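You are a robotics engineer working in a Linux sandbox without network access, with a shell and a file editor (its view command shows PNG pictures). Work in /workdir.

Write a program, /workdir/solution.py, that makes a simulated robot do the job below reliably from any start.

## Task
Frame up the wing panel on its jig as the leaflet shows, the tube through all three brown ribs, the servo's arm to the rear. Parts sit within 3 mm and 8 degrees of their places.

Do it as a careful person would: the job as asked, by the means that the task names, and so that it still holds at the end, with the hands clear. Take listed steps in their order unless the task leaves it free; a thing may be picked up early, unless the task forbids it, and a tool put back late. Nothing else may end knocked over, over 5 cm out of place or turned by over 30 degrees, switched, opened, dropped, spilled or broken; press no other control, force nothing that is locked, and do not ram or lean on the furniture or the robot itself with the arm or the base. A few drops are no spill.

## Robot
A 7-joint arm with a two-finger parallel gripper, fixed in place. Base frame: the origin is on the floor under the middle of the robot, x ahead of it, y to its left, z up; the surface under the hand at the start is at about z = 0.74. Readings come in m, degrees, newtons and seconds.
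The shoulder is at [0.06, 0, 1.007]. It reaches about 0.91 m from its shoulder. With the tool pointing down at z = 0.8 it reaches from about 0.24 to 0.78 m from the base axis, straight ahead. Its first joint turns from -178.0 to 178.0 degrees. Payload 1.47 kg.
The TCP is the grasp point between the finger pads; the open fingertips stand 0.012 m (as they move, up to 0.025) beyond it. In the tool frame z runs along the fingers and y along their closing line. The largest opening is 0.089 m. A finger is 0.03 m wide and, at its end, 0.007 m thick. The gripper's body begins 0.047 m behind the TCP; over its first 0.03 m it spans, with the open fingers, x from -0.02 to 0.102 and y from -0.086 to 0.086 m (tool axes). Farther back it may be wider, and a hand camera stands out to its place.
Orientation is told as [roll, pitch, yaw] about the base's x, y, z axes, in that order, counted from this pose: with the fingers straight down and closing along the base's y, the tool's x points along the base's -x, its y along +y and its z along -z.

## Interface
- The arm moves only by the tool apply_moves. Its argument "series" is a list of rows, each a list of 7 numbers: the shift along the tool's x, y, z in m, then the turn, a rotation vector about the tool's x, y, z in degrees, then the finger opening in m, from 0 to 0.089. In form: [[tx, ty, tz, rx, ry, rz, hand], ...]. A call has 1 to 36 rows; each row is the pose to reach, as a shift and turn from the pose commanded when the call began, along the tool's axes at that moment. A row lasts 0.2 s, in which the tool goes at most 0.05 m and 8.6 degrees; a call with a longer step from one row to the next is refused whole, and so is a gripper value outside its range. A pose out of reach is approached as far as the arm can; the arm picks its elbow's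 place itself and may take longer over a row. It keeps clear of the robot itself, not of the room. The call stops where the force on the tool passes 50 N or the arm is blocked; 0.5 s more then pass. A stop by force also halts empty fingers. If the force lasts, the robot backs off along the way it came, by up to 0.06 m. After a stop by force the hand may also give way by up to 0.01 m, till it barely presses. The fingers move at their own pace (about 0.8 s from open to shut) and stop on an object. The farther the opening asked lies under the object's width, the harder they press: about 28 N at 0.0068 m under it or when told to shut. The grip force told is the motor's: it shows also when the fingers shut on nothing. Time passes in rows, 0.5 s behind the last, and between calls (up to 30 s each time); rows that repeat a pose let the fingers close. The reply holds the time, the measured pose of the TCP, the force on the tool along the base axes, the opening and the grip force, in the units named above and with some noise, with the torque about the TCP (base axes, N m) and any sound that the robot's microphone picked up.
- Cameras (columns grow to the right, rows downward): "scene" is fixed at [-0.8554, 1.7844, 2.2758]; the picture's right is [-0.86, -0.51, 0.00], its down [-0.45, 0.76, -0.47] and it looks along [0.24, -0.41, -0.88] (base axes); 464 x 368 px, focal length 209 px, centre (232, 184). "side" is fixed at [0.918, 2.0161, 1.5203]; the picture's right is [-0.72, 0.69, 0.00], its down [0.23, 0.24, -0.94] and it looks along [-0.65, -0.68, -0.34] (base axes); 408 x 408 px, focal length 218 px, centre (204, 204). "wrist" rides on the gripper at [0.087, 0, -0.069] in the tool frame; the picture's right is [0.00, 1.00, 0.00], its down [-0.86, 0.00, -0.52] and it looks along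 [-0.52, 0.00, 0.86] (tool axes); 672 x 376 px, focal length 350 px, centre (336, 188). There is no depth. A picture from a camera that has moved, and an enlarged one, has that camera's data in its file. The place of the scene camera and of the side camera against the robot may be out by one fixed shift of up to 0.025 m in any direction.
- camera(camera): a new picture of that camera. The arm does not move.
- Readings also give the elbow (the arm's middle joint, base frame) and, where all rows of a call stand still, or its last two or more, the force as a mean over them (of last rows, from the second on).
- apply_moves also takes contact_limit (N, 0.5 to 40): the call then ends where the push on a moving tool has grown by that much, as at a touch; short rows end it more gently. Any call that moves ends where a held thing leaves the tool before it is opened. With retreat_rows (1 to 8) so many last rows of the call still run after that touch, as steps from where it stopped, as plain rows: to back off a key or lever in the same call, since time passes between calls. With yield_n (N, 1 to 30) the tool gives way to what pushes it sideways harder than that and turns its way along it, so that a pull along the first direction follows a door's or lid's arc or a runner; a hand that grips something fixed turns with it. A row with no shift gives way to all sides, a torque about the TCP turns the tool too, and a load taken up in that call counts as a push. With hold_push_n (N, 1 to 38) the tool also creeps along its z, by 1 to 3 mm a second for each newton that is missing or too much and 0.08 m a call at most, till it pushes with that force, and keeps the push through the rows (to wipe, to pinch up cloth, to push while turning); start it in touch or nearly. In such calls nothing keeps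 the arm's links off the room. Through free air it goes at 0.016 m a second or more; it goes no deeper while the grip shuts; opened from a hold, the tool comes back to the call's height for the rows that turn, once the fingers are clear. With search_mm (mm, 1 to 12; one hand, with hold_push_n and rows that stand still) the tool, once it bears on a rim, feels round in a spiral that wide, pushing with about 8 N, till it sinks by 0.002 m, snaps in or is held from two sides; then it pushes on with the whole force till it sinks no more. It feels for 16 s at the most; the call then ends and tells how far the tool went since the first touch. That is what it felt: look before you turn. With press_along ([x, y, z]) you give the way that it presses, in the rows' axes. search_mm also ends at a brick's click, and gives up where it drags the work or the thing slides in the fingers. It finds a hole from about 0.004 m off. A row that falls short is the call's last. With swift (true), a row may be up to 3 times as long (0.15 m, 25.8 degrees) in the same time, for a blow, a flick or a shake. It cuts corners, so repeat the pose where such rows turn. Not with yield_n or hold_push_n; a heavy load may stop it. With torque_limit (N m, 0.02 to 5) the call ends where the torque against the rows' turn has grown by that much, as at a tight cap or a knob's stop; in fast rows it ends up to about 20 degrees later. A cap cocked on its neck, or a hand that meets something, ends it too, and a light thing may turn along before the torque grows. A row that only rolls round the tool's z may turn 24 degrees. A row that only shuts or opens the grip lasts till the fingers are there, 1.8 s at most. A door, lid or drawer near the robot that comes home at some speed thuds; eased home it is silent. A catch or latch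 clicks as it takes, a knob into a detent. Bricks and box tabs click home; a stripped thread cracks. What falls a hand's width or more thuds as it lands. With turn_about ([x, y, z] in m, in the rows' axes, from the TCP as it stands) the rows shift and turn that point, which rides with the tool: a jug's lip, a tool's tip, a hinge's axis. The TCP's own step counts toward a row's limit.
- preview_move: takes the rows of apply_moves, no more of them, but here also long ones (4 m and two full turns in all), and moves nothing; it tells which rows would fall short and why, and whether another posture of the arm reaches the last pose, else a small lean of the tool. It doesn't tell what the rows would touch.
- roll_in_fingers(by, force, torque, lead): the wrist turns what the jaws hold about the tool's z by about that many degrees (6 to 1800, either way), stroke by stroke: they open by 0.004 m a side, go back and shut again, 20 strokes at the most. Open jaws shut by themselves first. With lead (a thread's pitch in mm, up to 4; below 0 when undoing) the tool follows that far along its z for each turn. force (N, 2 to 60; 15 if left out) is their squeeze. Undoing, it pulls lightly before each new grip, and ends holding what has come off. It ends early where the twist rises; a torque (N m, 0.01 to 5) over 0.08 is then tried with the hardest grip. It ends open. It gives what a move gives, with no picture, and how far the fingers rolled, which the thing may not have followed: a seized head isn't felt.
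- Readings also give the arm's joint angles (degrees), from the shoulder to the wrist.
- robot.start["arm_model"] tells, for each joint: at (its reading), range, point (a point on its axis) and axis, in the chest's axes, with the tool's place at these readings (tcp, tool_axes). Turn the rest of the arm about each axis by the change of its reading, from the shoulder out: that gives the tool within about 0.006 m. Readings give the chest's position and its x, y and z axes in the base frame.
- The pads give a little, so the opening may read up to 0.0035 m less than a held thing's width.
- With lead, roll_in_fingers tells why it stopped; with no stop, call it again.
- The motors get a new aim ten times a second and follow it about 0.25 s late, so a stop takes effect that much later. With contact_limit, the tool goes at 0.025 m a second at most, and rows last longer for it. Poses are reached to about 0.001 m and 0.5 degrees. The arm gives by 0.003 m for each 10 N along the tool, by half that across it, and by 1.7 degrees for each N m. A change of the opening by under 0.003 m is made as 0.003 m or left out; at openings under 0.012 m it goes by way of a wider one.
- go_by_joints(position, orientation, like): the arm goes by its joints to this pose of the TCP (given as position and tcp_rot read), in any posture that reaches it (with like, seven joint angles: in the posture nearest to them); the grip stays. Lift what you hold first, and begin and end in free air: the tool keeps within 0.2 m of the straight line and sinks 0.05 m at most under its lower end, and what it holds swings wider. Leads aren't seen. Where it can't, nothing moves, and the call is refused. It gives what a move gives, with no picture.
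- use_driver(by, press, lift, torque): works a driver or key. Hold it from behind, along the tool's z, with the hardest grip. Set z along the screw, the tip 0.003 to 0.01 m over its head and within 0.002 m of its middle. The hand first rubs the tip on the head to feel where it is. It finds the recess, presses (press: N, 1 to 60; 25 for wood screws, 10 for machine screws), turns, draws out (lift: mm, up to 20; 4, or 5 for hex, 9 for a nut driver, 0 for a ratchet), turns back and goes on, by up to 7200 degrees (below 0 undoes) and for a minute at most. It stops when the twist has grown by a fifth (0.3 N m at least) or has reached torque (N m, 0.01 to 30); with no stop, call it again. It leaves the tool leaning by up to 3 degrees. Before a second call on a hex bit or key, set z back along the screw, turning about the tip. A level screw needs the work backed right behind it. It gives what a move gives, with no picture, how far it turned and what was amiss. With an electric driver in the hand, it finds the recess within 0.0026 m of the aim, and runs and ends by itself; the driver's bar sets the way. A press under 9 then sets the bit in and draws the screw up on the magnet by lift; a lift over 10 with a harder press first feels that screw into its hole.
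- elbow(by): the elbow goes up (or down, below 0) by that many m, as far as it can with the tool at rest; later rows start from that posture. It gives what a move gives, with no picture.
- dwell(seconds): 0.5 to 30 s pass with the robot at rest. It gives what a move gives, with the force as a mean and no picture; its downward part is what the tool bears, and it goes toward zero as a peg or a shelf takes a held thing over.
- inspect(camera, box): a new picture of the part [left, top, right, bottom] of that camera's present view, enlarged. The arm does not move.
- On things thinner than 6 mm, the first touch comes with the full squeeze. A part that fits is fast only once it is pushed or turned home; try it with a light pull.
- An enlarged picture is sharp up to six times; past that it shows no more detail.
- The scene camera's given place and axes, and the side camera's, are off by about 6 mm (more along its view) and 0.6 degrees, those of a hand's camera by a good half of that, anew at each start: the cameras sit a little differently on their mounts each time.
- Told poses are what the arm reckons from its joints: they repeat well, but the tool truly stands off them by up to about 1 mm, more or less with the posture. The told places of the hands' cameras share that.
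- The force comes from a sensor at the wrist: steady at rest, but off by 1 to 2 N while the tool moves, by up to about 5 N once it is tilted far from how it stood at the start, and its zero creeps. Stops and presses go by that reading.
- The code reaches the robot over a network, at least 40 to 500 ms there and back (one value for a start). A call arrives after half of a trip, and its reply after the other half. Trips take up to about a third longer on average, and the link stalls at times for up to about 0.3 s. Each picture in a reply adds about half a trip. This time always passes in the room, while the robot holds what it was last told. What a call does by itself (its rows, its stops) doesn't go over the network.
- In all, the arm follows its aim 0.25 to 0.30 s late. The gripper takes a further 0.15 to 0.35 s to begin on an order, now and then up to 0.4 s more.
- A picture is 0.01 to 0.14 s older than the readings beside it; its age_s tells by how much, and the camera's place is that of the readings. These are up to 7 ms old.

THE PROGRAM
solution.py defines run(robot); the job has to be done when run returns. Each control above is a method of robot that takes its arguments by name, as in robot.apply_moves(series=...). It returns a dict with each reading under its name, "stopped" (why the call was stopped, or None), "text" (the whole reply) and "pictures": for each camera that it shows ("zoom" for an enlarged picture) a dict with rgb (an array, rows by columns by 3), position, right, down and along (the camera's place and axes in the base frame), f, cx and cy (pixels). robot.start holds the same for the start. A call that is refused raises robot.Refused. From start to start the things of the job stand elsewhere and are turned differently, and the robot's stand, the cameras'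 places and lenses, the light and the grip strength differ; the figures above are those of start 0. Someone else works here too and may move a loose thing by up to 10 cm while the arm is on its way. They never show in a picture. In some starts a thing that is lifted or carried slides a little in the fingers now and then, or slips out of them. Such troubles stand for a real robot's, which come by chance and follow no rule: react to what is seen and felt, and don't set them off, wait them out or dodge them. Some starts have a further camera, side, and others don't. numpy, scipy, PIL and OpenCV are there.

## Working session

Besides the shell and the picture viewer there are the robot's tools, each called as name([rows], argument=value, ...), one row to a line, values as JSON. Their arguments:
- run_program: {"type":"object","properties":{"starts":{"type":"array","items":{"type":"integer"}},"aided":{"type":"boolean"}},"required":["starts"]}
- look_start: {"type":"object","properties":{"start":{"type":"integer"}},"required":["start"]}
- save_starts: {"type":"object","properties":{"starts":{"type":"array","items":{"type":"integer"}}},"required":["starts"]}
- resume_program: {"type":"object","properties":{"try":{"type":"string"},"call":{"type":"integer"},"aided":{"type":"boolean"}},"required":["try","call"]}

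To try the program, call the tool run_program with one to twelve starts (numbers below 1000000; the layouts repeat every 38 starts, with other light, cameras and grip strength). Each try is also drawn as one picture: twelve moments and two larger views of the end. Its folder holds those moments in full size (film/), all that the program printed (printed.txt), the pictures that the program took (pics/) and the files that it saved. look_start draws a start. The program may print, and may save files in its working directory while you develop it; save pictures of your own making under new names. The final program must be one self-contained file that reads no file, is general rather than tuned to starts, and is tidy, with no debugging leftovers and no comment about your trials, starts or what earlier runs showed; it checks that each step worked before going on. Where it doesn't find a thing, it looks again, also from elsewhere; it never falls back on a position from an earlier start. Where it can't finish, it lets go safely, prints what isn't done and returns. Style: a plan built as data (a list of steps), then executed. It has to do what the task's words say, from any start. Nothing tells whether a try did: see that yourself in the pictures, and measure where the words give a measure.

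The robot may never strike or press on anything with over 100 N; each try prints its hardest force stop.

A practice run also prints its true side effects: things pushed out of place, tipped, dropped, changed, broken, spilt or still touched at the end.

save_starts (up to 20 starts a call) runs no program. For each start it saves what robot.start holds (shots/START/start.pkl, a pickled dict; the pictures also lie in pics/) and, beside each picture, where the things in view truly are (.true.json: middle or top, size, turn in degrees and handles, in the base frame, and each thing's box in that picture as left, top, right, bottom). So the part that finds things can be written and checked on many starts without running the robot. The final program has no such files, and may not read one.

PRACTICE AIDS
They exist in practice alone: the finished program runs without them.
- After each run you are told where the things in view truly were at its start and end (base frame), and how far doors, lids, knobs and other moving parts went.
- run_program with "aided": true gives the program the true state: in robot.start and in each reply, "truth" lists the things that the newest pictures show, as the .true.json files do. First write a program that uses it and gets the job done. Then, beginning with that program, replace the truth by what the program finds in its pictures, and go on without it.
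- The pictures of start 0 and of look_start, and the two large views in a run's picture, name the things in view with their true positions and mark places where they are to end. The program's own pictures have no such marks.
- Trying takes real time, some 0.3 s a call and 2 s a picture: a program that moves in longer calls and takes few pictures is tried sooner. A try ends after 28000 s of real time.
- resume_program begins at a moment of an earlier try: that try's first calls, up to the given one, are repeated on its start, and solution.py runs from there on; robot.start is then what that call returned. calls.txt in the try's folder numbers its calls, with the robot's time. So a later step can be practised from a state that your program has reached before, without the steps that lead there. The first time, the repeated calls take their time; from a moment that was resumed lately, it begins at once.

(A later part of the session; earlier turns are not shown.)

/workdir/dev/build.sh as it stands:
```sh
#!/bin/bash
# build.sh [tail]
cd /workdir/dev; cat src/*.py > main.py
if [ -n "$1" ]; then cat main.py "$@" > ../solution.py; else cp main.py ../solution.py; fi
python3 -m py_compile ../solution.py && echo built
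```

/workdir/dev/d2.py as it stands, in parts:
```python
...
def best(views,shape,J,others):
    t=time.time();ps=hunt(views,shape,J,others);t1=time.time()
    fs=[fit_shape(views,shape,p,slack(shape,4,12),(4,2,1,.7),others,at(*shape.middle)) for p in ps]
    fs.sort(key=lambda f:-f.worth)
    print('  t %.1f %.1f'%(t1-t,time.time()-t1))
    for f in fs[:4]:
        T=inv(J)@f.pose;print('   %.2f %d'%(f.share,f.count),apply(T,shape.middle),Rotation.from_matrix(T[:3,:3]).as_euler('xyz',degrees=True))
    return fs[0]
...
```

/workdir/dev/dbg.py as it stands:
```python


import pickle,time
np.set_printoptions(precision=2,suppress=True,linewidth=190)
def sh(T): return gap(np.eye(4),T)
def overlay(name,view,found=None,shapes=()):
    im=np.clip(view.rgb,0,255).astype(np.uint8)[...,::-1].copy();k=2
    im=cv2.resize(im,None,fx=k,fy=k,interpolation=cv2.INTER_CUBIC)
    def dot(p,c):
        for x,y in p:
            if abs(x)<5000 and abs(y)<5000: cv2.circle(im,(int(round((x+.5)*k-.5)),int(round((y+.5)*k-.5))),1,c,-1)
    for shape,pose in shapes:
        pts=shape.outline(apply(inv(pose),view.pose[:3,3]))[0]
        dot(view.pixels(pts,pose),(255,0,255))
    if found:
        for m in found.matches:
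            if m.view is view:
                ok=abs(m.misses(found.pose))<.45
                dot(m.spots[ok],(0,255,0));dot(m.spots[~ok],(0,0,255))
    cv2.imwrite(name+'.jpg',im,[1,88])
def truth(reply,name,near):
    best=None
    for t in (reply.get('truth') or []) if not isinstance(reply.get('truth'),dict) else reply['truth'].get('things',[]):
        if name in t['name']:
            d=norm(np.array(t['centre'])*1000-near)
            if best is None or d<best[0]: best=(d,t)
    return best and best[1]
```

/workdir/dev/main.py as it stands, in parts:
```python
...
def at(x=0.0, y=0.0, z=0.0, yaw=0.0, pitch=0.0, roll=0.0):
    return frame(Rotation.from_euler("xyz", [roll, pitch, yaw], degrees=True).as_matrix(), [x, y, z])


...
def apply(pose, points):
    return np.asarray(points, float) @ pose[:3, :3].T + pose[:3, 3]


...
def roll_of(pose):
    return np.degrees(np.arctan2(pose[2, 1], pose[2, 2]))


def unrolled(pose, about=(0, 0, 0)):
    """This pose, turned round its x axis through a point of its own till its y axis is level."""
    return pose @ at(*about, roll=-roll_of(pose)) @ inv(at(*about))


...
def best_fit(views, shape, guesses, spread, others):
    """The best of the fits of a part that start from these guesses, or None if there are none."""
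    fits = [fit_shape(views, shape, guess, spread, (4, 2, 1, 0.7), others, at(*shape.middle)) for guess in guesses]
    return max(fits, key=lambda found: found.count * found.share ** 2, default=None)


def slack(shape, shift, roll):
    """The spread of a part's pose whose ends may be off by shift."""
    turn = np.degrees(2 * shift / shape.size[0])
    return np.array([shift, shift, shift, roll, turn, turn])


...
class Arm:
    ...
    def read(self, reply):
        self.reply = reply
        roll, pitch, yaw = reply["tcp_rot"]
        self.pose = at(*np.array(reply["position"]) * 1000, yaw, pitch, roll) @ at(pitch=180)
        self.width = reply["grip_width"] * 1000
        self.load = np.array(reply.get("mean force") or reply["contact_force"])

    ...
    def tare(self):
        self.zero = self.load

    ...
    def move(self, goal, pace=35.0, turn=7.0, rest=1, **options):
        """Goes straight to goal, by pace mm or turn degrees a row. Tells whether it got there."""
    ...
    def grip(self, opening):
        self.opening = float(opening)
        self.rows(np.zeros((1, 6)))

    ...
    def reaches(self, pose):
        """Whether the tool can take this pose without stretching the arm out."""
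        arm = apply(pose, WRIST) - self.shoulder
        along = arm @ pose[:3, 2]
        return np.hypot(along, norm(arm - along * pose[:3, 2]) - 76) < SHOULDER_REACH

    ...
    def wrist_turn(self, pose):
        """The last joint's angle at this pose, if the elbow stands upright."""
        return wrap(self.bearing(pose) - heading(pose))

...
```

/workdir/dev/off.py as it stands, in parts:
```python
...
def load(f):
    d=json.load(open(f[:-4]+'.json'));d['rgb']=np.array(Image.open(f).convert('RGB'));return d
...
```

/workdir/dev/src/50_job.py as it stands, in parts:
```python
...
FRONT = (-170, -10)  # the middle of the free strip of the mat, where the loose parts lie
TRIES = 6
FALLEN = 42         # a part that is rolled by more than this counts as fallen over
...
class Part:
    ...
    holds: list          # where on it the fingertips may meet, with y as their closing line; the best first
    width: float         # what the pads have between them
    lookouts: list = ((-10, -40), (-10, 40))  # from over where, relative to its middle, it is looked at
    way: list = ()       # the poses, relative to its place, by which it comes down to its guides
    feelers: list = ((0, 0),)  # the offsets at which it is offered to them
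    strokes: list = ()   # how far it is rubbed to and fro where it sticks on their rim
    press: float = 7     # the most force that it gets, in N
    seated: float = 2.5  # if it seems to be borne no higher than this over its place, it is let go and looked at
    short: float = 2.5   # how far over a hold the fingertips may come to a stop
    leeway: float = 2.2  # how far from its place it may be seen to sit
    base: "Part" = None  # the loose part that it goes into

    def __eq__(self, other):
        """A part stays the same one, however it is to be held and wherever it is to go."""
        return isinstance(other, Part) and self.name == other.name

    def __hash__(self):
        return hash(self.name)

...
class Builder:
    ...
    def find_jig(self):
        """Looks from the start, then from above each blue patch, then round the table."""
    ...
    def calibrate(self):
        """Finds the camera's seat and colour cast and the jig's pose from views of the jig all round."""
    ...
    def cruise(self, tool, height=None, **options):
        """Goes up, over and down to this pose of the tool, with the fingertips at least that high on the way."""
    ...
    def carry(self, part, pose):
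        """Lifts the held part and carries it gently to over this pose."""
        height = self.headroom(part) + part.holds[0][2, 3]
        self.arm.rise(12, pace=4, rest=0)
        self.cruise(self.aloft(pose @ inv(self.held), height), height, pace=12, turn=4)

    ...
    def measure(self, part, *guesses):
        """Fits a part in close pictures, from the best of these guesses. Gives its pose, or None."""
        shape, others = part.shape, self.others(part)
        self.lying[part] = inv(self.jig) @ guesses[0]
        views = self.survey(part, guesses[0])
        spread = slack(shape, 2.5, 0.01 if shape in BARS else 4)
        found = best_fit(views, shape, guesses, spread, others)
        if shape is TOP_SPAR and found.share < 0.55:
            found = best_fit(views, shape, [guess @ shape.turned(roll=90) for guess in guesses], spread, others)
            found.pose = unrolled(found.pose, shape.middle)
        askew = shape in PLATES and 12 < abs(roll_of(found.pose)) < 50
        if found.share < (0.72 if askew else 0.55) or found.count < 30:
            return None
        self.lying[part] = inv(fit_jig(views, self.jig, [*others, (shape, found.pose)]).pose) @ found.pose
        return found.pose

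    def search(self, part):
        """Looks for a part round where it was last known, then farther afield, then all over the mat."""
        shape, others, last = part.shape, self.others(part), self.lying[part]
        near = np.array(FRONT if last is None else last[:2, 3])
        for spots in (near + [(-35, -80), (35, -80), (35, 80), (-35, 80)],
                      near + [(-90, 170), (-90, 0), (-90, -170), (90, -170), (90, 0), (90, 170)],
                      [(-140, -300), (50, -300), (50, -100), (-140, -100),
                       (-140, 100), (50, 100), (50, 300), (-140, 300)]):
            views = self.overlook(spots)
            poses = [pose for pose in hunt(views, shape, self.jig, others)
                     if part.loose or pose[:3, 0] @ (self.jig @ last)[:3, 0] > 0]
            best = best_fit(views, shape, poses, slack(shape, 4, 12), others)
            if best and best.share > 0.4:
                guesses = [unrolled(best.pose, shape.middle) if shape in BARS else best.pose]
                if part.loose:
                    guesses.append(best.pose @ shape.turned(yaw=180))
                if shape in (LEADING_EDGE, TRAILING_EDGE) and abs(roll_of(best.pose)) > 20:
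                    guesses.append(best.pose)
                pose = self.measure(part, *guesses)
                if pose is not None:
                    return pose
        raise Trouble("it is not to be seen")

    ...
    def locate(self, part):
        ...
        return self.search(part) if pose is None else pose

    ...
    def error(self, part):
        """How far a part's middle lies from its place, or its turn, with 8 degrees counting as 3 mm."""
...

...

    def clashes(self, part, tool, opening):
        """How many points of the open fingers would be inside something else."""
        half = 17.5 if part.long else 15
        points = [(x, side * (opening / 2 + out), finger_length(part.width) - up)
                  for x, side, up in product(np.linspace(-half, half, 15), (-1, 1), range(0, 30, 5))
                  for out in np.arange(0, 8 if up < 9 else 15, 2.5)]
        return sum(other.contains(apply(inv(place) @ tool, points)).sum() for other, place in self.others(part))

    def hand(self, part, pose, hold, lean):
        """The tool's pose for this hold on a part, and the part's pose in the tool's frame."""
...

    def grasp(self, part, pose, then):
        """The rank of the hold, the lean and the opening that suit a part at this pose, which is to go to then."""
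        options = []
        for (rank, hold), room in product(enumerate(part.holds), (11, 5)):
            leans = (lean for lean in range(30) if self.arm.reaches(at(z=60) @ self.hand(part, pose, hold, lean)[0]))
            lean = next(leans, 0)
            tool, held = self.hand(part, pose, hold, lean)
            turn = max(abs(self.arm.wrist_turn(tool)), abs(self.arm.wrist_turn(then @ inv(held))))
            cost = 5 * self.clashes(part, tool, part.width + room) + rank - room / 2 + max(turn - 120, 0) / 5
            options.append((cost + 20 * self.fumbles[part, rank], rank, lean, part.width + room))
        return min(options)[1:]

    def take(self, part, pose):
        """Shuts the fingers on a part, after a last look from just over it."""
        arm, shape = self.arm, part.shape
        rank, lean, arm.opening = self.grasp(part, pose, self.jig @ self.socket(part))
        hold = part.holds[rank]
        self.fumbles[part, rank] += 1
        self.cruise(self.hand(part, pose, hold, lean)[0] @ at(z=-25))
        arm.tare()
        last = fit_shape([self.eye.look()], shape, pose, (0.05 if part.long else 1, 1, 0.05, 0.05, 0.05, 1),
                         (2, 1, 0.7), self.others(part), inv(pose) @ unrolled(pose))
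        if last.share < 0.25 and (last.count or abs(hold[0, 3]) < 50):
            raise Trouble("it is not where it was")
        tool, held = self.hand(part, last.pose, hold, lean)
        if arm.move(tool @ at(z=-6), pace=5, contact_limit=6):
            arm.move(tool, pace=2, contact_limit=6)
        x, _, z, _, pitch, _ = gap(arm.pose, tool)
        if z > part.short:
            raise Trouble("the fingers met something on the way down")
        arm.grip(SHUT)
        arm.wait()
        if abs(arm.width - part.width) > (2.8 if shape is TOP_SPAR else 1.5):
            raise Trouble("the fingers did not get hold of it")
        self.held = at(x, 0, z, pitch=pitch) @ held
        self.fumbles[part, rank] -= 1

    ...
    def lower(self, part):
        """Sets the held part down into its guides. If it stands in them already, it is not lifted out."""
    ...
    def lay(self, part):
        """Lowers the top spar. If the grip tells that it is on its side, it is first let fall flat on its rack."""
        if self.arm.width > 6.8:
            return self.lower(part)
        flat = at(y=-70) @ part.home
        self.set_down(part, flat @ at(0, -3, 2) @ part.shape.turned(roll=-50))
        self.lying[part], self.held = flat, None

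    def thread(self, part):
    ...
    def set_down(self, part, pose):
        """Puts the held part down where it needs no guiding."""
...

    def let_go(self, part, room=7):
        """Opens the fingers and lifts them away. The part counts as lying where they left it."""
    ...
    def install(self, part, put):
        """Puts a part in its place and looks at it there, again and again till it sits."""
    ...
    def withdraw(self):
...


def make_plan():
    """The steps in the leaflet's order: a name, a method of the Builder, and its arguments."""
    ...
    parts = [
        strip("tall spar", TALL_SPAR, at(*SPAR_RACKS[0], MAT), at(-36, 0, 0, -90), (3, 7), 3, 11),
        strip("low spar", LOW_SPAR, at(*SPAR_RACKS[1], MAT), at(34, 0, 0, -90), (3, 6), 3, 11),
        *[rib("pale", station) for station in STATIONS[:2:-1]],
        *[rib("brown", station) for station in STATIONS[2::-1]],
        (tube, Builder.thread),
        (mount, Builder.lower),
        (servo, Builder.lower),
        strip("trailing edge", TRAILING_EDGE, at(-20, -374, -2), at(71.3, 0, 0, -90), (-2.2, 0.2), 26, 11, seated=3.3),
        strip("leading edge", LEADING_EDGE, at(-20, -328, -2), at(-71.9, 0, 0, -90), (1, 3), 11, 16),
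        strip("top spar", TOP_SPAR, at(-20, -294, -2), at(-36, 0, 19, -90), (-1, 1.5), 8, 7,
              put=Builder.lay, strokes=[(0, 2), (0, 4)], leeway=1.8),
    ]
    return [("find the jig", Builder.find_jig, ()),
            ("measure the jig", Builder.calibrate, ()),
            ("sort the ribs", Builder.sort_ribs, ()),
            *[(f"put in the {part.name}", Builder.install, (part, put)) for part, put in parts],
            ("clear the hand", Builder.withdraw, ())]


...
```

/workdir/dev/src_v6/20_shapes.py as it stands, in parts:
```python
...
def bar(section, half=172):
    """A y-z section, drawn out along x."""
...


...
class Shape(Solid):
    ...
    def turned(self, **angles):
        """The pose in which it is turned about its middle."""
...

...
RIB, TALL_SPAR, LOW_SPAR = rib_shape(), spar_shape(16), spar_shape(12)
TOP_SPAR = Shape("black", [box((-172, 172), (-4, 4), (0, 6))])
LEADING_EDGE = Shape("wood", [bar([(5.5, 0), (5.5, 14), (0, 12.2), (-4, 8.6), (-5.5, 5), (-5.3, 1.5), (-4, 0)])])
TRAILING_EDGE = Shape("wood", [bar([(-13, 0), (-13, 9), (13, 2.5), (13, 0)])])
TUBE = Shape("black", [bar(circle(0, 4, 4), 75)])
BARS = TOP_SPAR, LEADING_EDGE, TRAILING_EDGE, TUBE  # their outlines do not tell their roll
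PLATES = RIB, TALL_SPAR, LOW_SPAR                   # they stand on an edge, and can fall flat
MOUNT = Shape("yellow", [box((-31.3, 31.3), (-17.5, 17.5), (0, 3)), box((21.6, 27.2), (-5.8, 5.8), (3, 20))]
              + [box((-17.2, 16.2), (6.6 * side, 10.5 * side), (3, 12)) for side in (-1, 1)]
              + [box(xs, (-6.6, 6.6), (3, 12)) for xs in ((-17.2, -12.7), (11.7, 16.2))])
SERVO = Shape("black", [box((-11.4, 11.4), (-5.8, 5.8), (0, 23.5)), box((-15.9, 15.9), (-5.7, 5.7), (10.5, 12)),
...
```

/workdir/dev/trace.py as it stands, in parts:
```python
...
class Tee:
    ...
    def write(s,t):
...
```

```bash
cd /workdir; awk '/DONE servo t/{f=1} f{print}' runs/043_start364/log.txt | cut -c1-150 | head -130
```

```text
DONE servo t 957 real 2214
   fit[measure] n121 1.00 250 [ 0.5   0.41 -0.47 -0.   -0.12  0.04] 
   AT trailing edge t 968 err 384.1 [ -20.1  -373.1    -1.82   -0.01   -0.12    0.03] 
   GRASP [-20.    0.   -2.2] yaw 0 (0, 37)
   fit[take] n122 1.00 132 [-0.   -0.05 -0.   -0.    0.01 -0.07] 
    tips c [ -39.33 -373.35    2.1 ] F [ 0.  -0.1  0. ] w 37.2 
    tips c [ -39.68 -373.37   -4.11] F [-0.1  0.   0.1] w 37.2 
    part   [  -3.86 -329.87   49.69] F [0.2 0.5 0.5] w 0.0 stopped in row 5: the held thing left the tool; the commande
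trailing edge: it is not between the fingers
   fit[measure] n126 0.04 7 [ 0.01 -1.29  1.91 -0.    0.46 -0.35] 
   fit[search] 0.64 228 [ -12.46 -345.51   12.07   56.89    0.02    1.19]
   fit[search] 0.98 269 [ -14.23 -346.54   -1.81    4.54    0.05    1.22]
   fit[search] 0.98 245 [  -0.38 -346.24   -1.78   13.09   -0.02    1.23]
   fit[search] 0.67 213 [  -0.55 -356.24   -6.34  -73.63    0.06    1.19]
   fit[search] 0.67 218 [   1.21 -357.95   -6.72  -81.5     0.06    1.19]
   fit[search] 0.54 149 [ -11.47 -342.86   -9.53   44.56    0.02    1.25]
   fit[search] 1.00 253 [ -47.19 -347.59   -0.98   -9.35    0.02    1.2 ]
   fit[measure] n134 1.00 180 [ 1.76 -0.22 -0.84 -0.   -0.09 -0.12] 
   AT trailing edge t 1014 err 356.9 [ -12.84 -346.79   -1.91    0.04   -0.02    1.02] 
   fit[measure] n142 0.99 177 [ 1.01  0.26 -0.34  0.    0.04  0.11] 
   fit[measure] n142 0.99 177 [-4.98  0.26 -0.34  0.    0.05  0.11] 
   fit[measure] n142 0.82 155 [-0.    0.25 -0.33  0.    0.04  0.11] 
   fit[measure] n142 0.87 144 [-3.16  0.28 -0.34  0.    0.05  0.11] 
   fit[measure] n142 0.78 153 [-0.    0.24 -0.33  0.    0.04  0.11] 
   fit[measure] n142 0.85 131 [-1.06  0.3  -0.35  0.    0.05  0.11] 
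   fit[measure] n142 0.75 154 [-0.    0.23 -0.32  0.    0.03  0.11] 
   GRASP [60.   0.   0.2] yaw 0 (2, 37)
   fit[take] n143 0.99 83 [ 0.   -0.13  0.01  0.    0.   -0.09] 
    tips c [  47.73 -346.07    7.45] F [-1.2  0.8  4.4] w 37.2 
    tips c [  47.22 -346.72    7.9 ] F [-0.2  0.2  1. ] w 36.7 stopped in row 4: the force on the tool changed by as much a
trailing edge: the fingers met something on the way down
   fit[measure] n147 0.93 198 [ 0.91 -0.25 -0.64 -0.    0.09  0.05] 
   AT trailing edge t 1053 err 357.1 [ -12.96 -347.03   -2.03    0.03    0.13    1.15] 
   fit[measure] n155 0.91 199 [ 0.17 -0.17  0.5  -0.   -0.07 -0.04] 
   fit[measure] n155 0.80 172 [-3.62 -0.17  0.5  -0.   -0.08 -0.04] 
   fit[measure] n155 0.78 178 [ 0.   -0.17  0.5  -0.   -0.09 -0.04] 
   fit[measure] n155 0.80 165 [-3.91 -0.18  0.52 -0.   -0.05 -0.03] 
   fit[measure] n155 0.74 177 [ 0.   -0.17  0.47 -0.   -0.08 -0.04] 
   fit[measure] n155 0.81 155 [-3.24 -0.18  0.53 -0.   -0.04 -0.03] 
   fit[measure] n155 0.72 177 [ 0.   -0.16  0.48 -0.   -0.09 -0.04] 
   GRASP [100.    0.    0.2] yaw 0 (11, 37)
   fit[take] n156 0.86 61 [-0.    0.29  0.    0.   -0.    0.01] 
    tips c [  86.58 -345.79   10.09] F [-1.  -0.5  2.6] w 36.7 
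    tips c [  85.87 -345.66    7.69] F [-0.5  0.3 -0.8] w 36.7 stopped in row 5: the force on the tool changed by as much a
trailing edge: the fingers met something on the way down
   fit[measure] n160 0.92 195 [ 0.72 -0.34 -0.78 -0.   -0.05  0.11] 
   AT trailing edge t 1091 err 357.0 [ -13.05 -346.87   -1.8     0.02    0.03    1.15] 
   fit[measure] n168 0.90 195 [-0.12  0.02 -0.32 -0.    0.08  0.  ] 
   fit[measure] n168 0.79 164 [-1.01  0.02 -0.33  0.    0.07 -0.  ] 
   fit[measure] n168 0.90 195 [ 5.88  0.02 -0.32 -0.    0.07  0.  ] 
   fit[measure] n168 0.77 154 [-3.13  0.02 -0.34  0.    0.07 -0.01] 
   fit[measure] n168 0.73 171 [-0.    0.01 -0.32  0.    0.07  0.01] 
   fit[measure] n168 0.75 139 [-0.32  0.02 -0.35  0.    0.1  -0.04] 
   fit[measure] n168 0.70 173 [-0.    0.01 -0.3   0.    0.06  0.01] 
   GRASP [58.   0.   0.2] yaw 0 (2, 37)
   fit[take] n169 0.99 88 [-0.   -0.26  0.01  0.01  0.   -0.1 ] 
    tips c [  46.15 -345.23    4.6 ] F [ 0.  -0.2 -0.1] w 36.7 
    tips c [  45.74 -346.35   -0.36] F [-0.3 -0.1  1.6] w 37.2 
    tips   [  46.08 -348.85    6.35] F [-1.01 -0.6   6.36] w 0.0 
trailing edge: it is not between the fingers
   fit[measure] n173 0.99 151 [ 0.14  6.14 -1.19  0.   -0.02  1.33] 
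   AT trailing edge t 1133 err 351.2 [ -13.87 -340.7    -2.21   -0.02    0.11    2.39] 
   fit[measure] n181 1.00 151 [ 1.06  0.22  0.54 -0.   -0.12  0.07] 
   fit[measure] n181 1.00 151 [-4.93  0.22  0.54 -0.   -0.12  0.07] 
   fit[measure] n181 0.79 127 [ 0.01  0.21  0.52  0.   -0.14  0.08] 
   fit[measure] n181 0.85 120 [-3.03  0.23  0.56 -0.   -0.13  0.08] 
   fit[measure] n181 0.75 126 [ 0.01  0.2   0.52  0.   -0.13  0.07] 
   fit[measure] n181 0.84 110 [-1.06  0.24  0.58 -0.   -0.13  0.08] 
   fit[measure] n181 0.72 128 [ 0.01  0.2   0.5  -0.   -0.14  0.07] 
   GRASP [20.   0.  -2.2] yaw 0 (0, 37)
   fit[take] n182 1.00 71 [-0.    0.05  0.   -0.   -0.    0.01] 
    tips c [   7.17 -340.72    7.2 ] F [-0.1  0.2  0.6] w 36.7 stopped in row 5: the force on the tool changed by as much a
trailing edge: the fingers met something on the way down
   fit[measure] n186 0.92 153 [ 0.42 -0.12 -1.08 -0.   -0.04  0.01] 
   AT trailing edge t 1169 err 351.2 [ -13.59 -340.77   -1.7    -0.04   -0.02    2.42] 
   fit[measure] n194 0.66 107 [-0.05  0.43  0.94  0.    0.88 -0.29] 
   fit[measure] n194 0.71 108 [-0.05  0.41  0.86  0.    0.87 -0.29] 
   fit[measure] n194 0.64 109 [-0.05  0.46  1.02  0.    0.86 -0.29] 
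   fit[measure] n194 0.91 129 [ 3.5   0.36  0.73  0.    0.86 -0.28] 
   fit[measure] n194 0.61 110 [-0.05  0.5   1.15  0.    0.86 -0.28] 
   fit[measure] n194 0.91 129 [-2.49  0.36  0.73  0.    0.86 -0.28] 
   fit[measure] n194 0.56 107 [-0.05  0.52  1.19  0.    0.87 -0.29] 
   GRASP [60.   0.  -2.2] yaw 0 (2, 37)
   fit[take] n195 0.98 64 [ 0.   -0.19 -0.    0.   -0.    0.23] 
    tips c [  47.07 -338.08    7.64] F [0.  0.3 1.1] w 37.2 stopped in row 5: the force on the tool changed by as much a
trailing edge: the fingers met something on the way down
   fit[measure] n199 0.92 154 [ 0.36 -0.4  -0.88 -0.   -1.02  0.35] 
   AT trailing edge t 1207 err 351.2 [ -13.49 -340.78   -1.32   -0.06   -0.17    2.44] 
Could not put in the trailing edge: it does not sit in its place.
Not done: put in the trailing edge; put in the leading edge; put in the top spar; clear the hand
```

```bash
cd /workdir; awk '/DONE servo t/{f=1} f{print}' runs/043_start353/log.txt | grep -v "^    part   \[.*w 2[0-9]\.[0-9] $" | grep -v "fit\[measure\]"| cut -c1-150 | head -70; echo ======; awk '/DONE servo t/{f=1} f{print} /DONE trail/{exit}' runs/043_start361/log.txt | grep -B6 -A12 "^trailing" | cut -c1-150; grep DONE runs/043_start353/log.txt | tail -4; ls runs/043_start364/pics | tail -5
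```

```text
DONE servo t 912 real 2246
   AT trailing edge t 921 err 385.0 [ -20.02 -374.04   -1.1    -0.      0.15    0.14] 
   GRASP [-20.    0.   -2.2] yaw 0 (0, 37)
   fit[take] n122 1.00 121 [ 0.    0.12  0.02  0.01  0.01 -0.2 ] 
    tips c [ -38.96 -373.94    4.12] F [-0.1  0.1 -0.1] w 37.2 
    tips c [ -39.04 -373.74   -2.88] F [-0.1 -0.1 -0.1] w 37.2 
    part   [  25.38 -231.78   48.92] F [-0.1  0.   0.1] w 0.0 stopped in row 14: the held thing left the tool; the command
trailing edge: it is not between the fingers
   fit[search] 0.79 492 [ -26.2  -219.17    7.51   15.46   -2.7   -31.35]
   fit[search] 0.80 495 [ -26.58 -218.96    7.45   15.4    -2.72  -31.33]
   fit[search] 0.79 488 [ -24.41 -220.27    7.59   15.36   -2.71  -31.34]
   fit[search] 0.81 502 [ -22.69 -221.32    7.68   15.43   -2.69  -31.34]
   fit[search] 0.80 497 [ -24.9  -219.97    7.58   15.44   -2.68  -31.34]
   fit[search] 0.80 494 [ -22.87 -221.2     7.68   15.37   -2.7   -31.34]
   fit[search] 0.45 291 [ -27.77 -223.03    5.27  -31.48   -2.8   -31.36]
   fit[search] 0.46 291 [ -15.07 -230.79    5.99  -31.59   -2.8   -31.37]
   fit[search] 0.73 504 [   7.19 -239.45    9.46   15.18   -2.73  -31.2 ]
   fit[search] 0.68 472 [ -15.8  -225.53    8.17   15.18   -2.7   -31.19]
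   fit[search] 0.73 503 [   6.49 -239.03    9.42   15.17   -2.73  -31.2 ]
   fit[search] 0.42 271 [  -8.79 -240.95    2.06  -64.11   -2.76  -31.22]
   fit[search] 0.42 272 [  -9.08 -240.77    2.04  -64.1    -2.76  -31.22]
   fit[search] 0.42 272 [  -5.74 -242.8     2.22  -64.08   -2.75  -31.22]
   fit[search] 0.69 467 [  29.15 -252.87   10.59   14.94   -2.69  -31.23]
   fit[search] 0.71 315 [   2.29 -236.42    8.83   14.78   -2.57  -31.33]
   fit[search] 0.72 313 [   7.29 -239.47    9.09   14.76   -2.57  -31.32]
   fit[search] 0.72 314 [   5.8  -238.56    9.01   14.75   -2.58  -31.32]
   fit[search] 0.57 251 [ -26.88 -229.95    0.63  -64.58   -2.81  -31.28]
   fit[search] 0.54 250 [ -33.38 -225.99    0.26  -64.57   -2.8   -31.28]
   fit[search] 0.55 254 [ -32.61 -226.47    0.3   -64.6    -2.8   -31.28]
   fit[search] 0.57 251 [ -26.38 -230.25    0.65  -64.6    -2.81  -31.28]
trailing edge: it is not to be seen
   fit[search] 0.49 322 [ -30.14 -212.35    2.18   46.27   -2.48  -31.31]
   fit[search] 0.82 517 [ -29.41 -217.06    7.73   17.24   -2.7   -31.33]
   fit[search] 0.83 525 [ -30.88 -216.16    7.65   17.2    -2.7   -31.33]
   fit[search] 0.50 319 [ -27.42 -214.01    2.32   46.25   -2.49  -31.31]
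   fit[search] 0.82 517 [ -29.92 -216.74    7.7    17.28   -2.7   -31.33]
   fit[search] 0.44 270 [ -30.64 -230.33    0.29  -76.01   -2.79  -31.38]
   fit[search] 0.76 437 [  21.31 -248.02   10.16   16.75   -2.53  -31.34]
   fit[search] 0.45 270 [ -31.51 -229.8     0.24  -76.02   -2.8   -31.39]
   fit[search] 0.71 504 [ -23.29 -221.03    7.36   15.3    -2.58  -31.3 ]
   fit[search] 0.75 515 [  -8.94 -229.72    8.18   15.43   -2.61  -31.28]
   fit[search] 0.43 287 [ -27.97 -229.      0.7   -62.63   -2.69  -31.31]
   fit[search] 0.43 287 [ -24.77 -230.95    0.87  -62.63   -2.68  -31.31]
   fit[search] 0.70 310 [   4.33 -237.7     9.2    14.68   -2.56  -31.3 ]
   fit[search] 0.82 326 [  20.86 -247.75   10.06   14.69   -2.58  -31.31]
   fit[search] 0.64 315 [ -24.98 -219.89    7.66   14.69   -2.57  -31.29]
   fit[search] 0.54 253 [ -32.58 -226.38    0.64  -63.87   -2.77  -31.27]
   fit[search] 0.55 254 [ -30.42 -227.7     0.76  -63.89   -2.77  -31.27]
   fit[search] 0.67 265 [  16.18 -255.99    3.4   -63.88   -2.77  -31.27]
   fit[search] 0.56 253 [ -28.75 -228.71    0.86  -63.87   -2.77  -31.27]
   AT trailing edge t 1108 err 253.8 [  20.43 -248.51    9.1     0.04   -2.68  -31.28] 
   GRASP [-20.    0.   -2.2] yaw 0 (0, 37)
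   fit[take] n199 0.52 67 [-0.   -0.43  0.    0.    0.01 -0.1 ] 
    tips c [   2.24 -238.88   12.25] F [0.  0.1 0.3] w 36.9 
    tips c [   2.96 -238.29    6.84] F [-0.1  0.   0.4] w 36.9 
   fit[sight] n200 0.52 36 [-0.   -0.45  0.    0.   -0.    0.08] 
   jig[sight] 0.90 37 [-0.87 -0.   -0.12 -0.02 -0.01  0.06]
    part c [70.55  0.44 13.71] F [0.16 0.01 0.  ] w 27.4 
    part c [70.74  0.73 12.24] F [0.16 0.15 0.12] w 27.4 
   SINK 1.9
   AT trailing edge t 1175 err 5.2 [ 70.39  -1.82   4.87   0.04  -1.35 -90.  ] [ 1.82 -0.91  4.87  0.04 -1.35  0.  ]
   GRASP [60.   0.   0.2] yaw 0 (0, 37)
   fit[take] n213 0.97 116 [ 0.    0.14  0.01  0.    0.01 -0.11] 
    tips c [ 70.2  -61.11  13.66] F [0.1 0.  0.3] w 36.9 
    tips c [ 69.74 -61.21   7.96] F [ 0.1 -0.2  1.8] w 36.9 
trailing edge: the fingers did not get hold of it
   AT trailing edge t 1219 err 1.1 [ 71.07   0.15   1.07  -0.05  -0.23 -89.92] [-0.15 -0.23  1.07 -0.05 -0.23  0.08]
DONE trailing edge t 1219 real 2767
   AT leading edge t 1228 err 331.3 [ -21.11 -327.4    -1.29   -0.01   -0.06   -0.3 ] 
   GRASP [-20.   0.   1.] yaw 0 (0, 22)
======
   AT trailing edge t 975 err 384.6 [ -19.84 -373.63   -0.79   -0.     -0.43   -0.14] 
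   GRASP [-20.    0.   -2.2] yaw 0 (2, 37)
   fit[take] n130 1.00 121 [ 0.   -0.08 -0.04 -0.02 -0.    0.  ] 
    tips c [ -39.62 -373.93    3.36] F [ 0.   0.1 -0.1] w 37.2 
    tips c [ -38.93 -373.62   -2.43] F [-0.1  0.4 -0.1] w 37.2 
    tips   [ -37.8  -375.58    5.79] F [-0.43  0.15  3.45] w 0.0 
trailing edge: it is not between the fingers
   fit[measure] n134 0.05 14 [ 1.55  0.08 -0.01 -0.   -0.02 -0.1 ] 
   fit[search] 0.56 315 [ -33.97 -364.14   -2.12   17.88    1.27   -1.16]
   fit[search] 0.96 541 [ -38.   -365.61    0.1   -11.54   -0.46   -0.75]
   fit[search] 0.90 514 [ -37.97 -365.33   -2.34    4.78   -0.39   -0.74]
   fit[search] 0.47 202 [  -5.99 -376.59   -4.16  -83.59   -1.33   -0.45]
   fit[search] 0.52 262 [ -38.28 -378.54  -10.39  -83.55   -0.73   -0.65]
   fit[search] 0.53 305 [ -46.85 -369.79   -3.31  -49.17   -0.47   -0.75]
   fit[search] 0.50 299 [ -97.3  -370.35   -4.68  -55.91   -0.5    -0.74]
   fit[search] 0.90 530 [ -97.1  -364.84   -0.39  -11.62   -0.49   -0.75]
   fit[measure] n142 0.78 207 [-0.02 -0.91 -1.88 -0.    0.18  0.02] 
   AT trailing edge t 1013 err 381.9 [ -39.14 -365.56   -1.4    -0.01   -0.27   -0.84] 
   fit[measure] n150 1.00 263 [ 1.3   0.02 -0.38 -0.    0.05 -0.03] 
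DONE tube t 742 real 1911
DONE servo mount t 809 real 2033
DONE servo t 912 real 2246
DONE trailing edge t 1219 real 2767
958_wrist.png
960_wrist.json
960_wrist.png
963_wrist.json
963_wrist.png
```

```bash
cd /workdir/dev; python3 - <<'E'
import glob,re,numpy as np
for name in ('trailing edge','leading edge','top spar'):
    H,P=[],[]
    for f in glob.glob('../runs/04[013]_*/log.txt'):
        L=open(f).read().split('\n')
        for i,l in enumerate(L):
            if f'AT {name} t' in l and 'fit[measure]' in L[i-1]:
                e=float(l.split('err')[1].split()[0]);s=float(L[i-1].split()[2])
                (P if e<6 else H).append(s)
    print(name,'home',np.sort(H)[:6],'place',np.sort(P)[:8])
E
sed -n 1,30p t8.py; python3 - <<'E'
import glob,json,numpy as np
seen={}
for f in glob.glob('/workdir/shots/*/pics/*.true.json'):
    d=json.load(open(f));T=d['things'] if isinstance(d,dict) else d
    seen.setdefault(int(f.split('/')[3])%38,{}).update({t['name']+str(np.round(t.get('centre',t.get('top',[0]*3))[:2],1)):t for t in T})
print(len(seen))
for k,T in sorted(seen.items()):
    j=[t for t in T.values() if t['name']=='leading edge strip']
    if not j: continue
    c=np.array(j[0]['centre']);a=np.radians(j[0]['yaw']);R=np.array([[np.cos(a),np.sin(a)],[-np.sin(a),np.cos(a)]])
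    for t in T.values():
        if 'centre' not in t: continue
        p=R@(np.array(t['centre'])-c)[:2]*1000
        if abs(p[0])<300 and -420<p[1]<-70: print(k,t['name'],p.round(),t['centre'][2],t.get('size'))
E
```

```text
trailing edge home [0.56 0.76 0.78 0.78 0.82 0.82] place [0.68 0.7  0.7  0.72 0.73 0.74 0.78 0.79]
leading edge home [0.94 0.95 0.95 0.95 0.96 0.96] place [0.82 0.83 0.83 0.85 0.88 0.89 0.89 0.89]
top spar home [0.81 0.85 0.87 0.88 0.88 0.89] place [0.58 0.6  0.61 0.62 0.62 0.63 0.64 0.65]
def test(robot):
    mode={0.4136:0,0.3823:1,0.3737:2}.get(round(robot.start['position'][0],4))
    if mode is None: return run0(robot)
    global TRIES;TRIES=4
    plan=make_plan()
    b=Builder(robot,[a[0] for _,_,a in plan if a])
    b.find_jig();b.calibrate();b.sort_ribs()
    def topple(p,spot,side):
        b.take(p,b.locate(p))
        b.carry(p,b.jig@spot)
        b.arm.move(b.jig@at(z=25)@spot@at(roll=side*35)@inv(b.held),pace=5,turn=4)
        b.arm.move(b.jig@at(z=9)@spot@at(roll=side*35)@inv(b.held),pace=3)
        b.arm.grip(50);b.lying[p]=spot;b.held=None;b.arm.move(at(z=40)@b.arm.pose)
        print('toppled',p.name,side,sh(spot))
    steps=[a for _,_,a in plan if a]
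    for k,(p,put) in enumerate(steps[:5]):
        if k==0: topple(p,*[(at(2,19,0,-110),-1),(at(0,-10,0,-50),1),(at(7,-10,0,-78),1)][mode])
        if k==2: topple(p,*[(at(-150,-110,MAT,126),1),(at(-4,60,16,10),1),(at(-170,-20,MAT,-90),1)][mode])
        if k==3 and mode!=1: topple(p,*[(at(-4,60,16,-10),-1),None,(at(-4,20,16,0),-1)][mode])
        if k==4: break
        try: b.install(p,put)
        except Trouble as t: print('FAILED',p.name,t);break
    b.withdraw()
38
```

```bash
cd /workdir/dev; cp -r src src_v7; python3 - <<'E'
p='src/50_job.py';s=open(p).read()
def rep(a,b):
    global s
    assert s.count(a)==1,a
    s=s.replace(a,b)
rep("TRIES = 6","TRIES = 8")
rep("""    short: float = 2.5   # how far over a hold the fingertips may come to a stop
""","""    short: float = 2.5   # how far over a hold the fingertips may come to a stop
    play: float = 1.5    # how far the grip may differ from its width
""")
rep("""        spread = slack(shape, 2.5, 0.01 if shape in BARS else 4)
        found = best_fit(views, shape, guesses, spread, others)
        if shape is TOP_SPAR and found.share < 0.55:
            found = best_fit(views, shape, [guess @ shape.turned(roll=90) for guess in guesses], spread, others)
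            found.pose = unrolled(found.pose, shape.middle)
""","""        if shape in BARS:
            for rolls in ([0], BARS[shape]):
                rolled = [unrolled(guess, shape.middle) @ shape.turned(roll=r) for guess in guesses for r in rolls]
                found = best_fit(views, shape, rolled, slack(shape, 2.5, 0.01), others)
                if found.share > 0.6:
                    break
            if shape is not TRAILING_EDGE:
                found.pose = unrolled(found.pose, shape.middle)
        else:
            found = best_fit(views, shape, guesses, slack(shape, 2.5, 4), others)
""")
rep("""                guesses = [unrolled(best.pose, shape.middle) if shape in BARS else best.pose]
                if part.loose:
                    guesses.append(best.pose @ shape.turned(yaw=180))
                if shape in (LEADING_EDGE, TRAILING_EDGE) and abs(roll_of(best.pose)) > 20:
                    guesses.append(best.pose)
                pose = self.measure(part, *guesses)
""","""                pose = self.measure(part, *[best.pose @ shape.turned(yaw=yaw) for yaw in (0, 180)[:1 + part.loose]])
""")
rep("""    def clashes(self, part, tool, opening):""","""    def clashes(self, part, tool, opening, sides=(-1, 1)):""")
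rep("product(np.linspace(-half, half, 15), (-1, 1), range(0, 30, 5))","product(np.linspace(-half, half, 15), sides, range(0, 30, 5))")
rep("""    def grasp(self, part, pose, then):""","""    def lean(self, part, pose, hold):
        \"\"\"How far the hand has to lean towards the robot to reach this hold.\"\"\"
        leans = (lean for lean in range(30) if self.arm.reaches(at(z=60) @ self.hand(part, pose, hold, lean)[0]))
        return next(leans, 0)

    def grasp(self, part, pose, then):""")
rep("""            leans = (lean for lean in range(30) if self.arm.reaches(at(z=60) @ self.hand(part, pose, hold, lean)[0]))
            lean = next(leans, 0)
""","""            lean = self.lean(part, pose, hold)
""")
rep("""    def take(self, part, pose):""","""    def drag(self, part, pose, start, way):
        \"\"\"Presses the fingertips on a strip, start to the side of its middle, and draws them that way across it.\"\"\"
        arm, hold = self.arm, part.holds[0] @ at(y=start)
        tool, _ = self.hand(part, pose, hold, self.lean(part, pose, hold))
        tool = min(tool @ at(yaw=90), tool @ at(yaw=-90), key=lambda turned: abs(arm.wrist_turn(turned)))
        arm.opening = 3.0
        self.cruise(tool @ at(z=-25))
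        arm.tare()
        arm.move(tool, pace=3, contact_limit=2)
        shift = at(*(pose @ hold)[:3, 1] * way)
        arm.move(shift @ arm.pose, pace=1.5, hold_push_n=3)
        self.lying[part] = inv(self.jig) @ shift @ pose

    def take(self, part, pose):""")
rep("""        if z > part.short:
""","""        if z > part.short:
            if part.long and part.width > min(shape.size[1:]) and self.error(part) > 20:
                away = max((-1, 1), key=lambda side: self.clashes(part, tool, arm.opening, [side]))
                self.drag(part, pose, away * (16 - part.width / 2), away * 14)
""")
rep("(2.8 if shape is TOP_SPAR else 1.5)","part.play")
rep("""        \"\"\"Lowers the top spar. If the grip tells that it is on its side, it is first let fall flat on its rack.\"\"\"
        if self.arm.width > 6.8:
            return self.lower(part)
        flat = at(y=-70) @ part.home
        self.set_down(part, flat @ at(0, -3, 2) @ part.shape.turned(roll=-50))
        self.lying[part], self.held = flat, None
""","""        \"\"\"Lowers a bar. If the grip tells that it is on its side, it goes back on its rack and is rolled over.\"\"\"
        if abs(self.arm.width - part.width) < 1.2:
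            return self.lower(part)
        _, width, height = part.shape.size
        self.set_down(part, part.home @ at(z=(width - height) / 2))
        self.let_go(part)
        self.drag(part, self.jig @ part.home, 8, -0.75 * (width + height))
""")
rep("""(-2.2, 0.2), 26, 11, seated=3.3),""","""[-3.2], 26, 11,
              seated=4.3, short=4.5),""")
rep("""(1, 3), 11, 16),""","""(1, 3, 6), 11, 16,
              put=Builder.lay, play=3.8),""")
rep("""strokes=[(0, 2), (0, 4)], leeway=1.8),""","""strokes=[(0, 2), (0, 4)], play=2.8, leeway=1.8),""")
open(p,'w').write(s)
p='src/20_shapes.py';s=open(p).read()
rep("""BARS = TOP_SPAR, LEADING_EDGE, TRAILING_EDGE, TUBE  # their outlines do not tell their roll
PLATES = RIB, TALL_SPAR, LOW_SPAR                   # they stand on an edge, and can fall flat
""","""PLATES = RIB, TALL_SPAR, LOW_SPAR  # they stand on an edge, and can fall flat
BARS = {TUBE: [0], TOP_SPAR: [0, 90], LEADING_EDGE: [0, -90, 138],  # their outlines barely tell their roll,
        TRAILING_EDGE: [0, -15, 15, -30, 30, -90, 194]}             # and these are the ones that they may have
""")
open(p,'w').write(s)
E
awk 'length>120' src/*.py
cat > t12.py <<'E'
def test(robot):
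    import os,re
    plan=make_plan();steps=[a for _,_,a in plan if a]
    b=Builder(robot,[a[0] for a in steps])
    mode=int(re.findall(r'\d+',os.getcwd())[-1]) if 0 else MODES.get(round(robot.start['position'][0],4),int(robot.start['position'][0]*1e4)%6)
    print('mode',mode,os.getcwd())
    b.find_jig();b.calibrate()
    for p,_ in steps[:2]: pass
    TE,LE,TS=steps[-3:]
    def tell(p):
        r=b.arm.robot.camera(camera='wrist');t=truth(r,p.name,apply(b.jig@b.lying[p],(0,0,0)))
        if t: print('TRUE',p.name,apply(inv(b.jig),np.array(t['centre'])*1000),t['yaw'],t['tilt'])
    def put(p,spot,room=7):
        b.take(p,b.locate(p));b.set_down(p,spot);b.let_go(p,room)
    def inst(s):
        try: b.install(*s);print('OK',s[0].name)
        except Trouble as t: print('FAILED',s[0].name,t)
        tell(s[0])
    if mode in(0,1):
        p=TE[0];b.take(p,b.locate(p));b.set_down(p,at(y=14)@p.home)
        b.let_go(p,3)
        if mode==0: b.drag(p,b.jig@b.lying[p],0,15)
        else:
            b.take(p,b.locate(p));b.carry(p,b.jig@at(-20,-309,0));b.arm.move(b.jig@at(-20,-309,22)@inv(b.held),pace=4);b.lying[p]=at(-20,-309,0);b.held=None;b.arm.grip(40)
        b.let_go(p);tell(p);inst(TE)
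    elif mode in(2,3):
        inst(TE);p=LE[0]
        for way in ((19,-19) if mode==2 else (-19,19)):
            pose=b.locate(p)
            if b.error(p)<20: put(p,p.home);pose=b.locate(p)
            b.drag(p,pose,-8*np.sign(way),way);b.let_go(p);tell(p);inst(LE)
    elif mode==4:
        put(TE[0],at(0,0,0,-90));inst(TE)
        p=LE[0];put(p,at(y=12)@p.home,3);b.drag(p,b.jig@b.lying[p],0,0);b.let_go(p);tell(p);inst(LE)
    else:
        inst(TE);inst(LE);p=TS[0]
        for way in (11,-11):
            b.drag(p,b.locate(p),-4*np.sign(way),way);b.let_go(p);tell(p)
            pose=b.locate(p);b.take(p,pose);print('width',b.arm.width)
            if b.arm.width<6.8: b.lay(p)
            b.let_go(p);pose=b.locate(p);tell(p);b.take(p,pose);print('width',b.arm.width);b.let_go(p)
    b.withdraw()
MODES={}
E
python3 - <<'E'
import pickle,glob
for f in sorted(glob.glob('/workdir/shots/*/start.pkl'),key=lambda f:int(f.split('/')[3]))[:20]:
    s=pickle.load(open(f,'rb'));print(f.split('/')[3],s['position'][0],int(s['position'][0]*1e4)%6,end=' | ')
E
./build.sh dbg.py trace.py t12.py
```

```text
0 0.4136 2 | 1 0.4401 3 | 2 0.4332 0 | 3 0.3632 2 | 4 0.4753 1 | 5 0.4431 3 | 6 0.3823 0 | 7 0.4414 4 | 8 0.3906 0 | 9 0.4518 0 | 10 0.3737 4 | 11 0.3484 4 | 12 0.4627 1 | 13 0.459 0 | 14 0.3681 3 | 15 0.4215 3 | 16 0.4254 0 | 17 0.3908 2 | 18 0.4375 1 | 19 0.4263 3 | built
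```

```bash
cd /workdir/dev; sed -i 's/^MODES={}/MODES={0.4518:5}/' t12.py; ./build.sh dbg.py trace.py t12.py
```

```text
built
```

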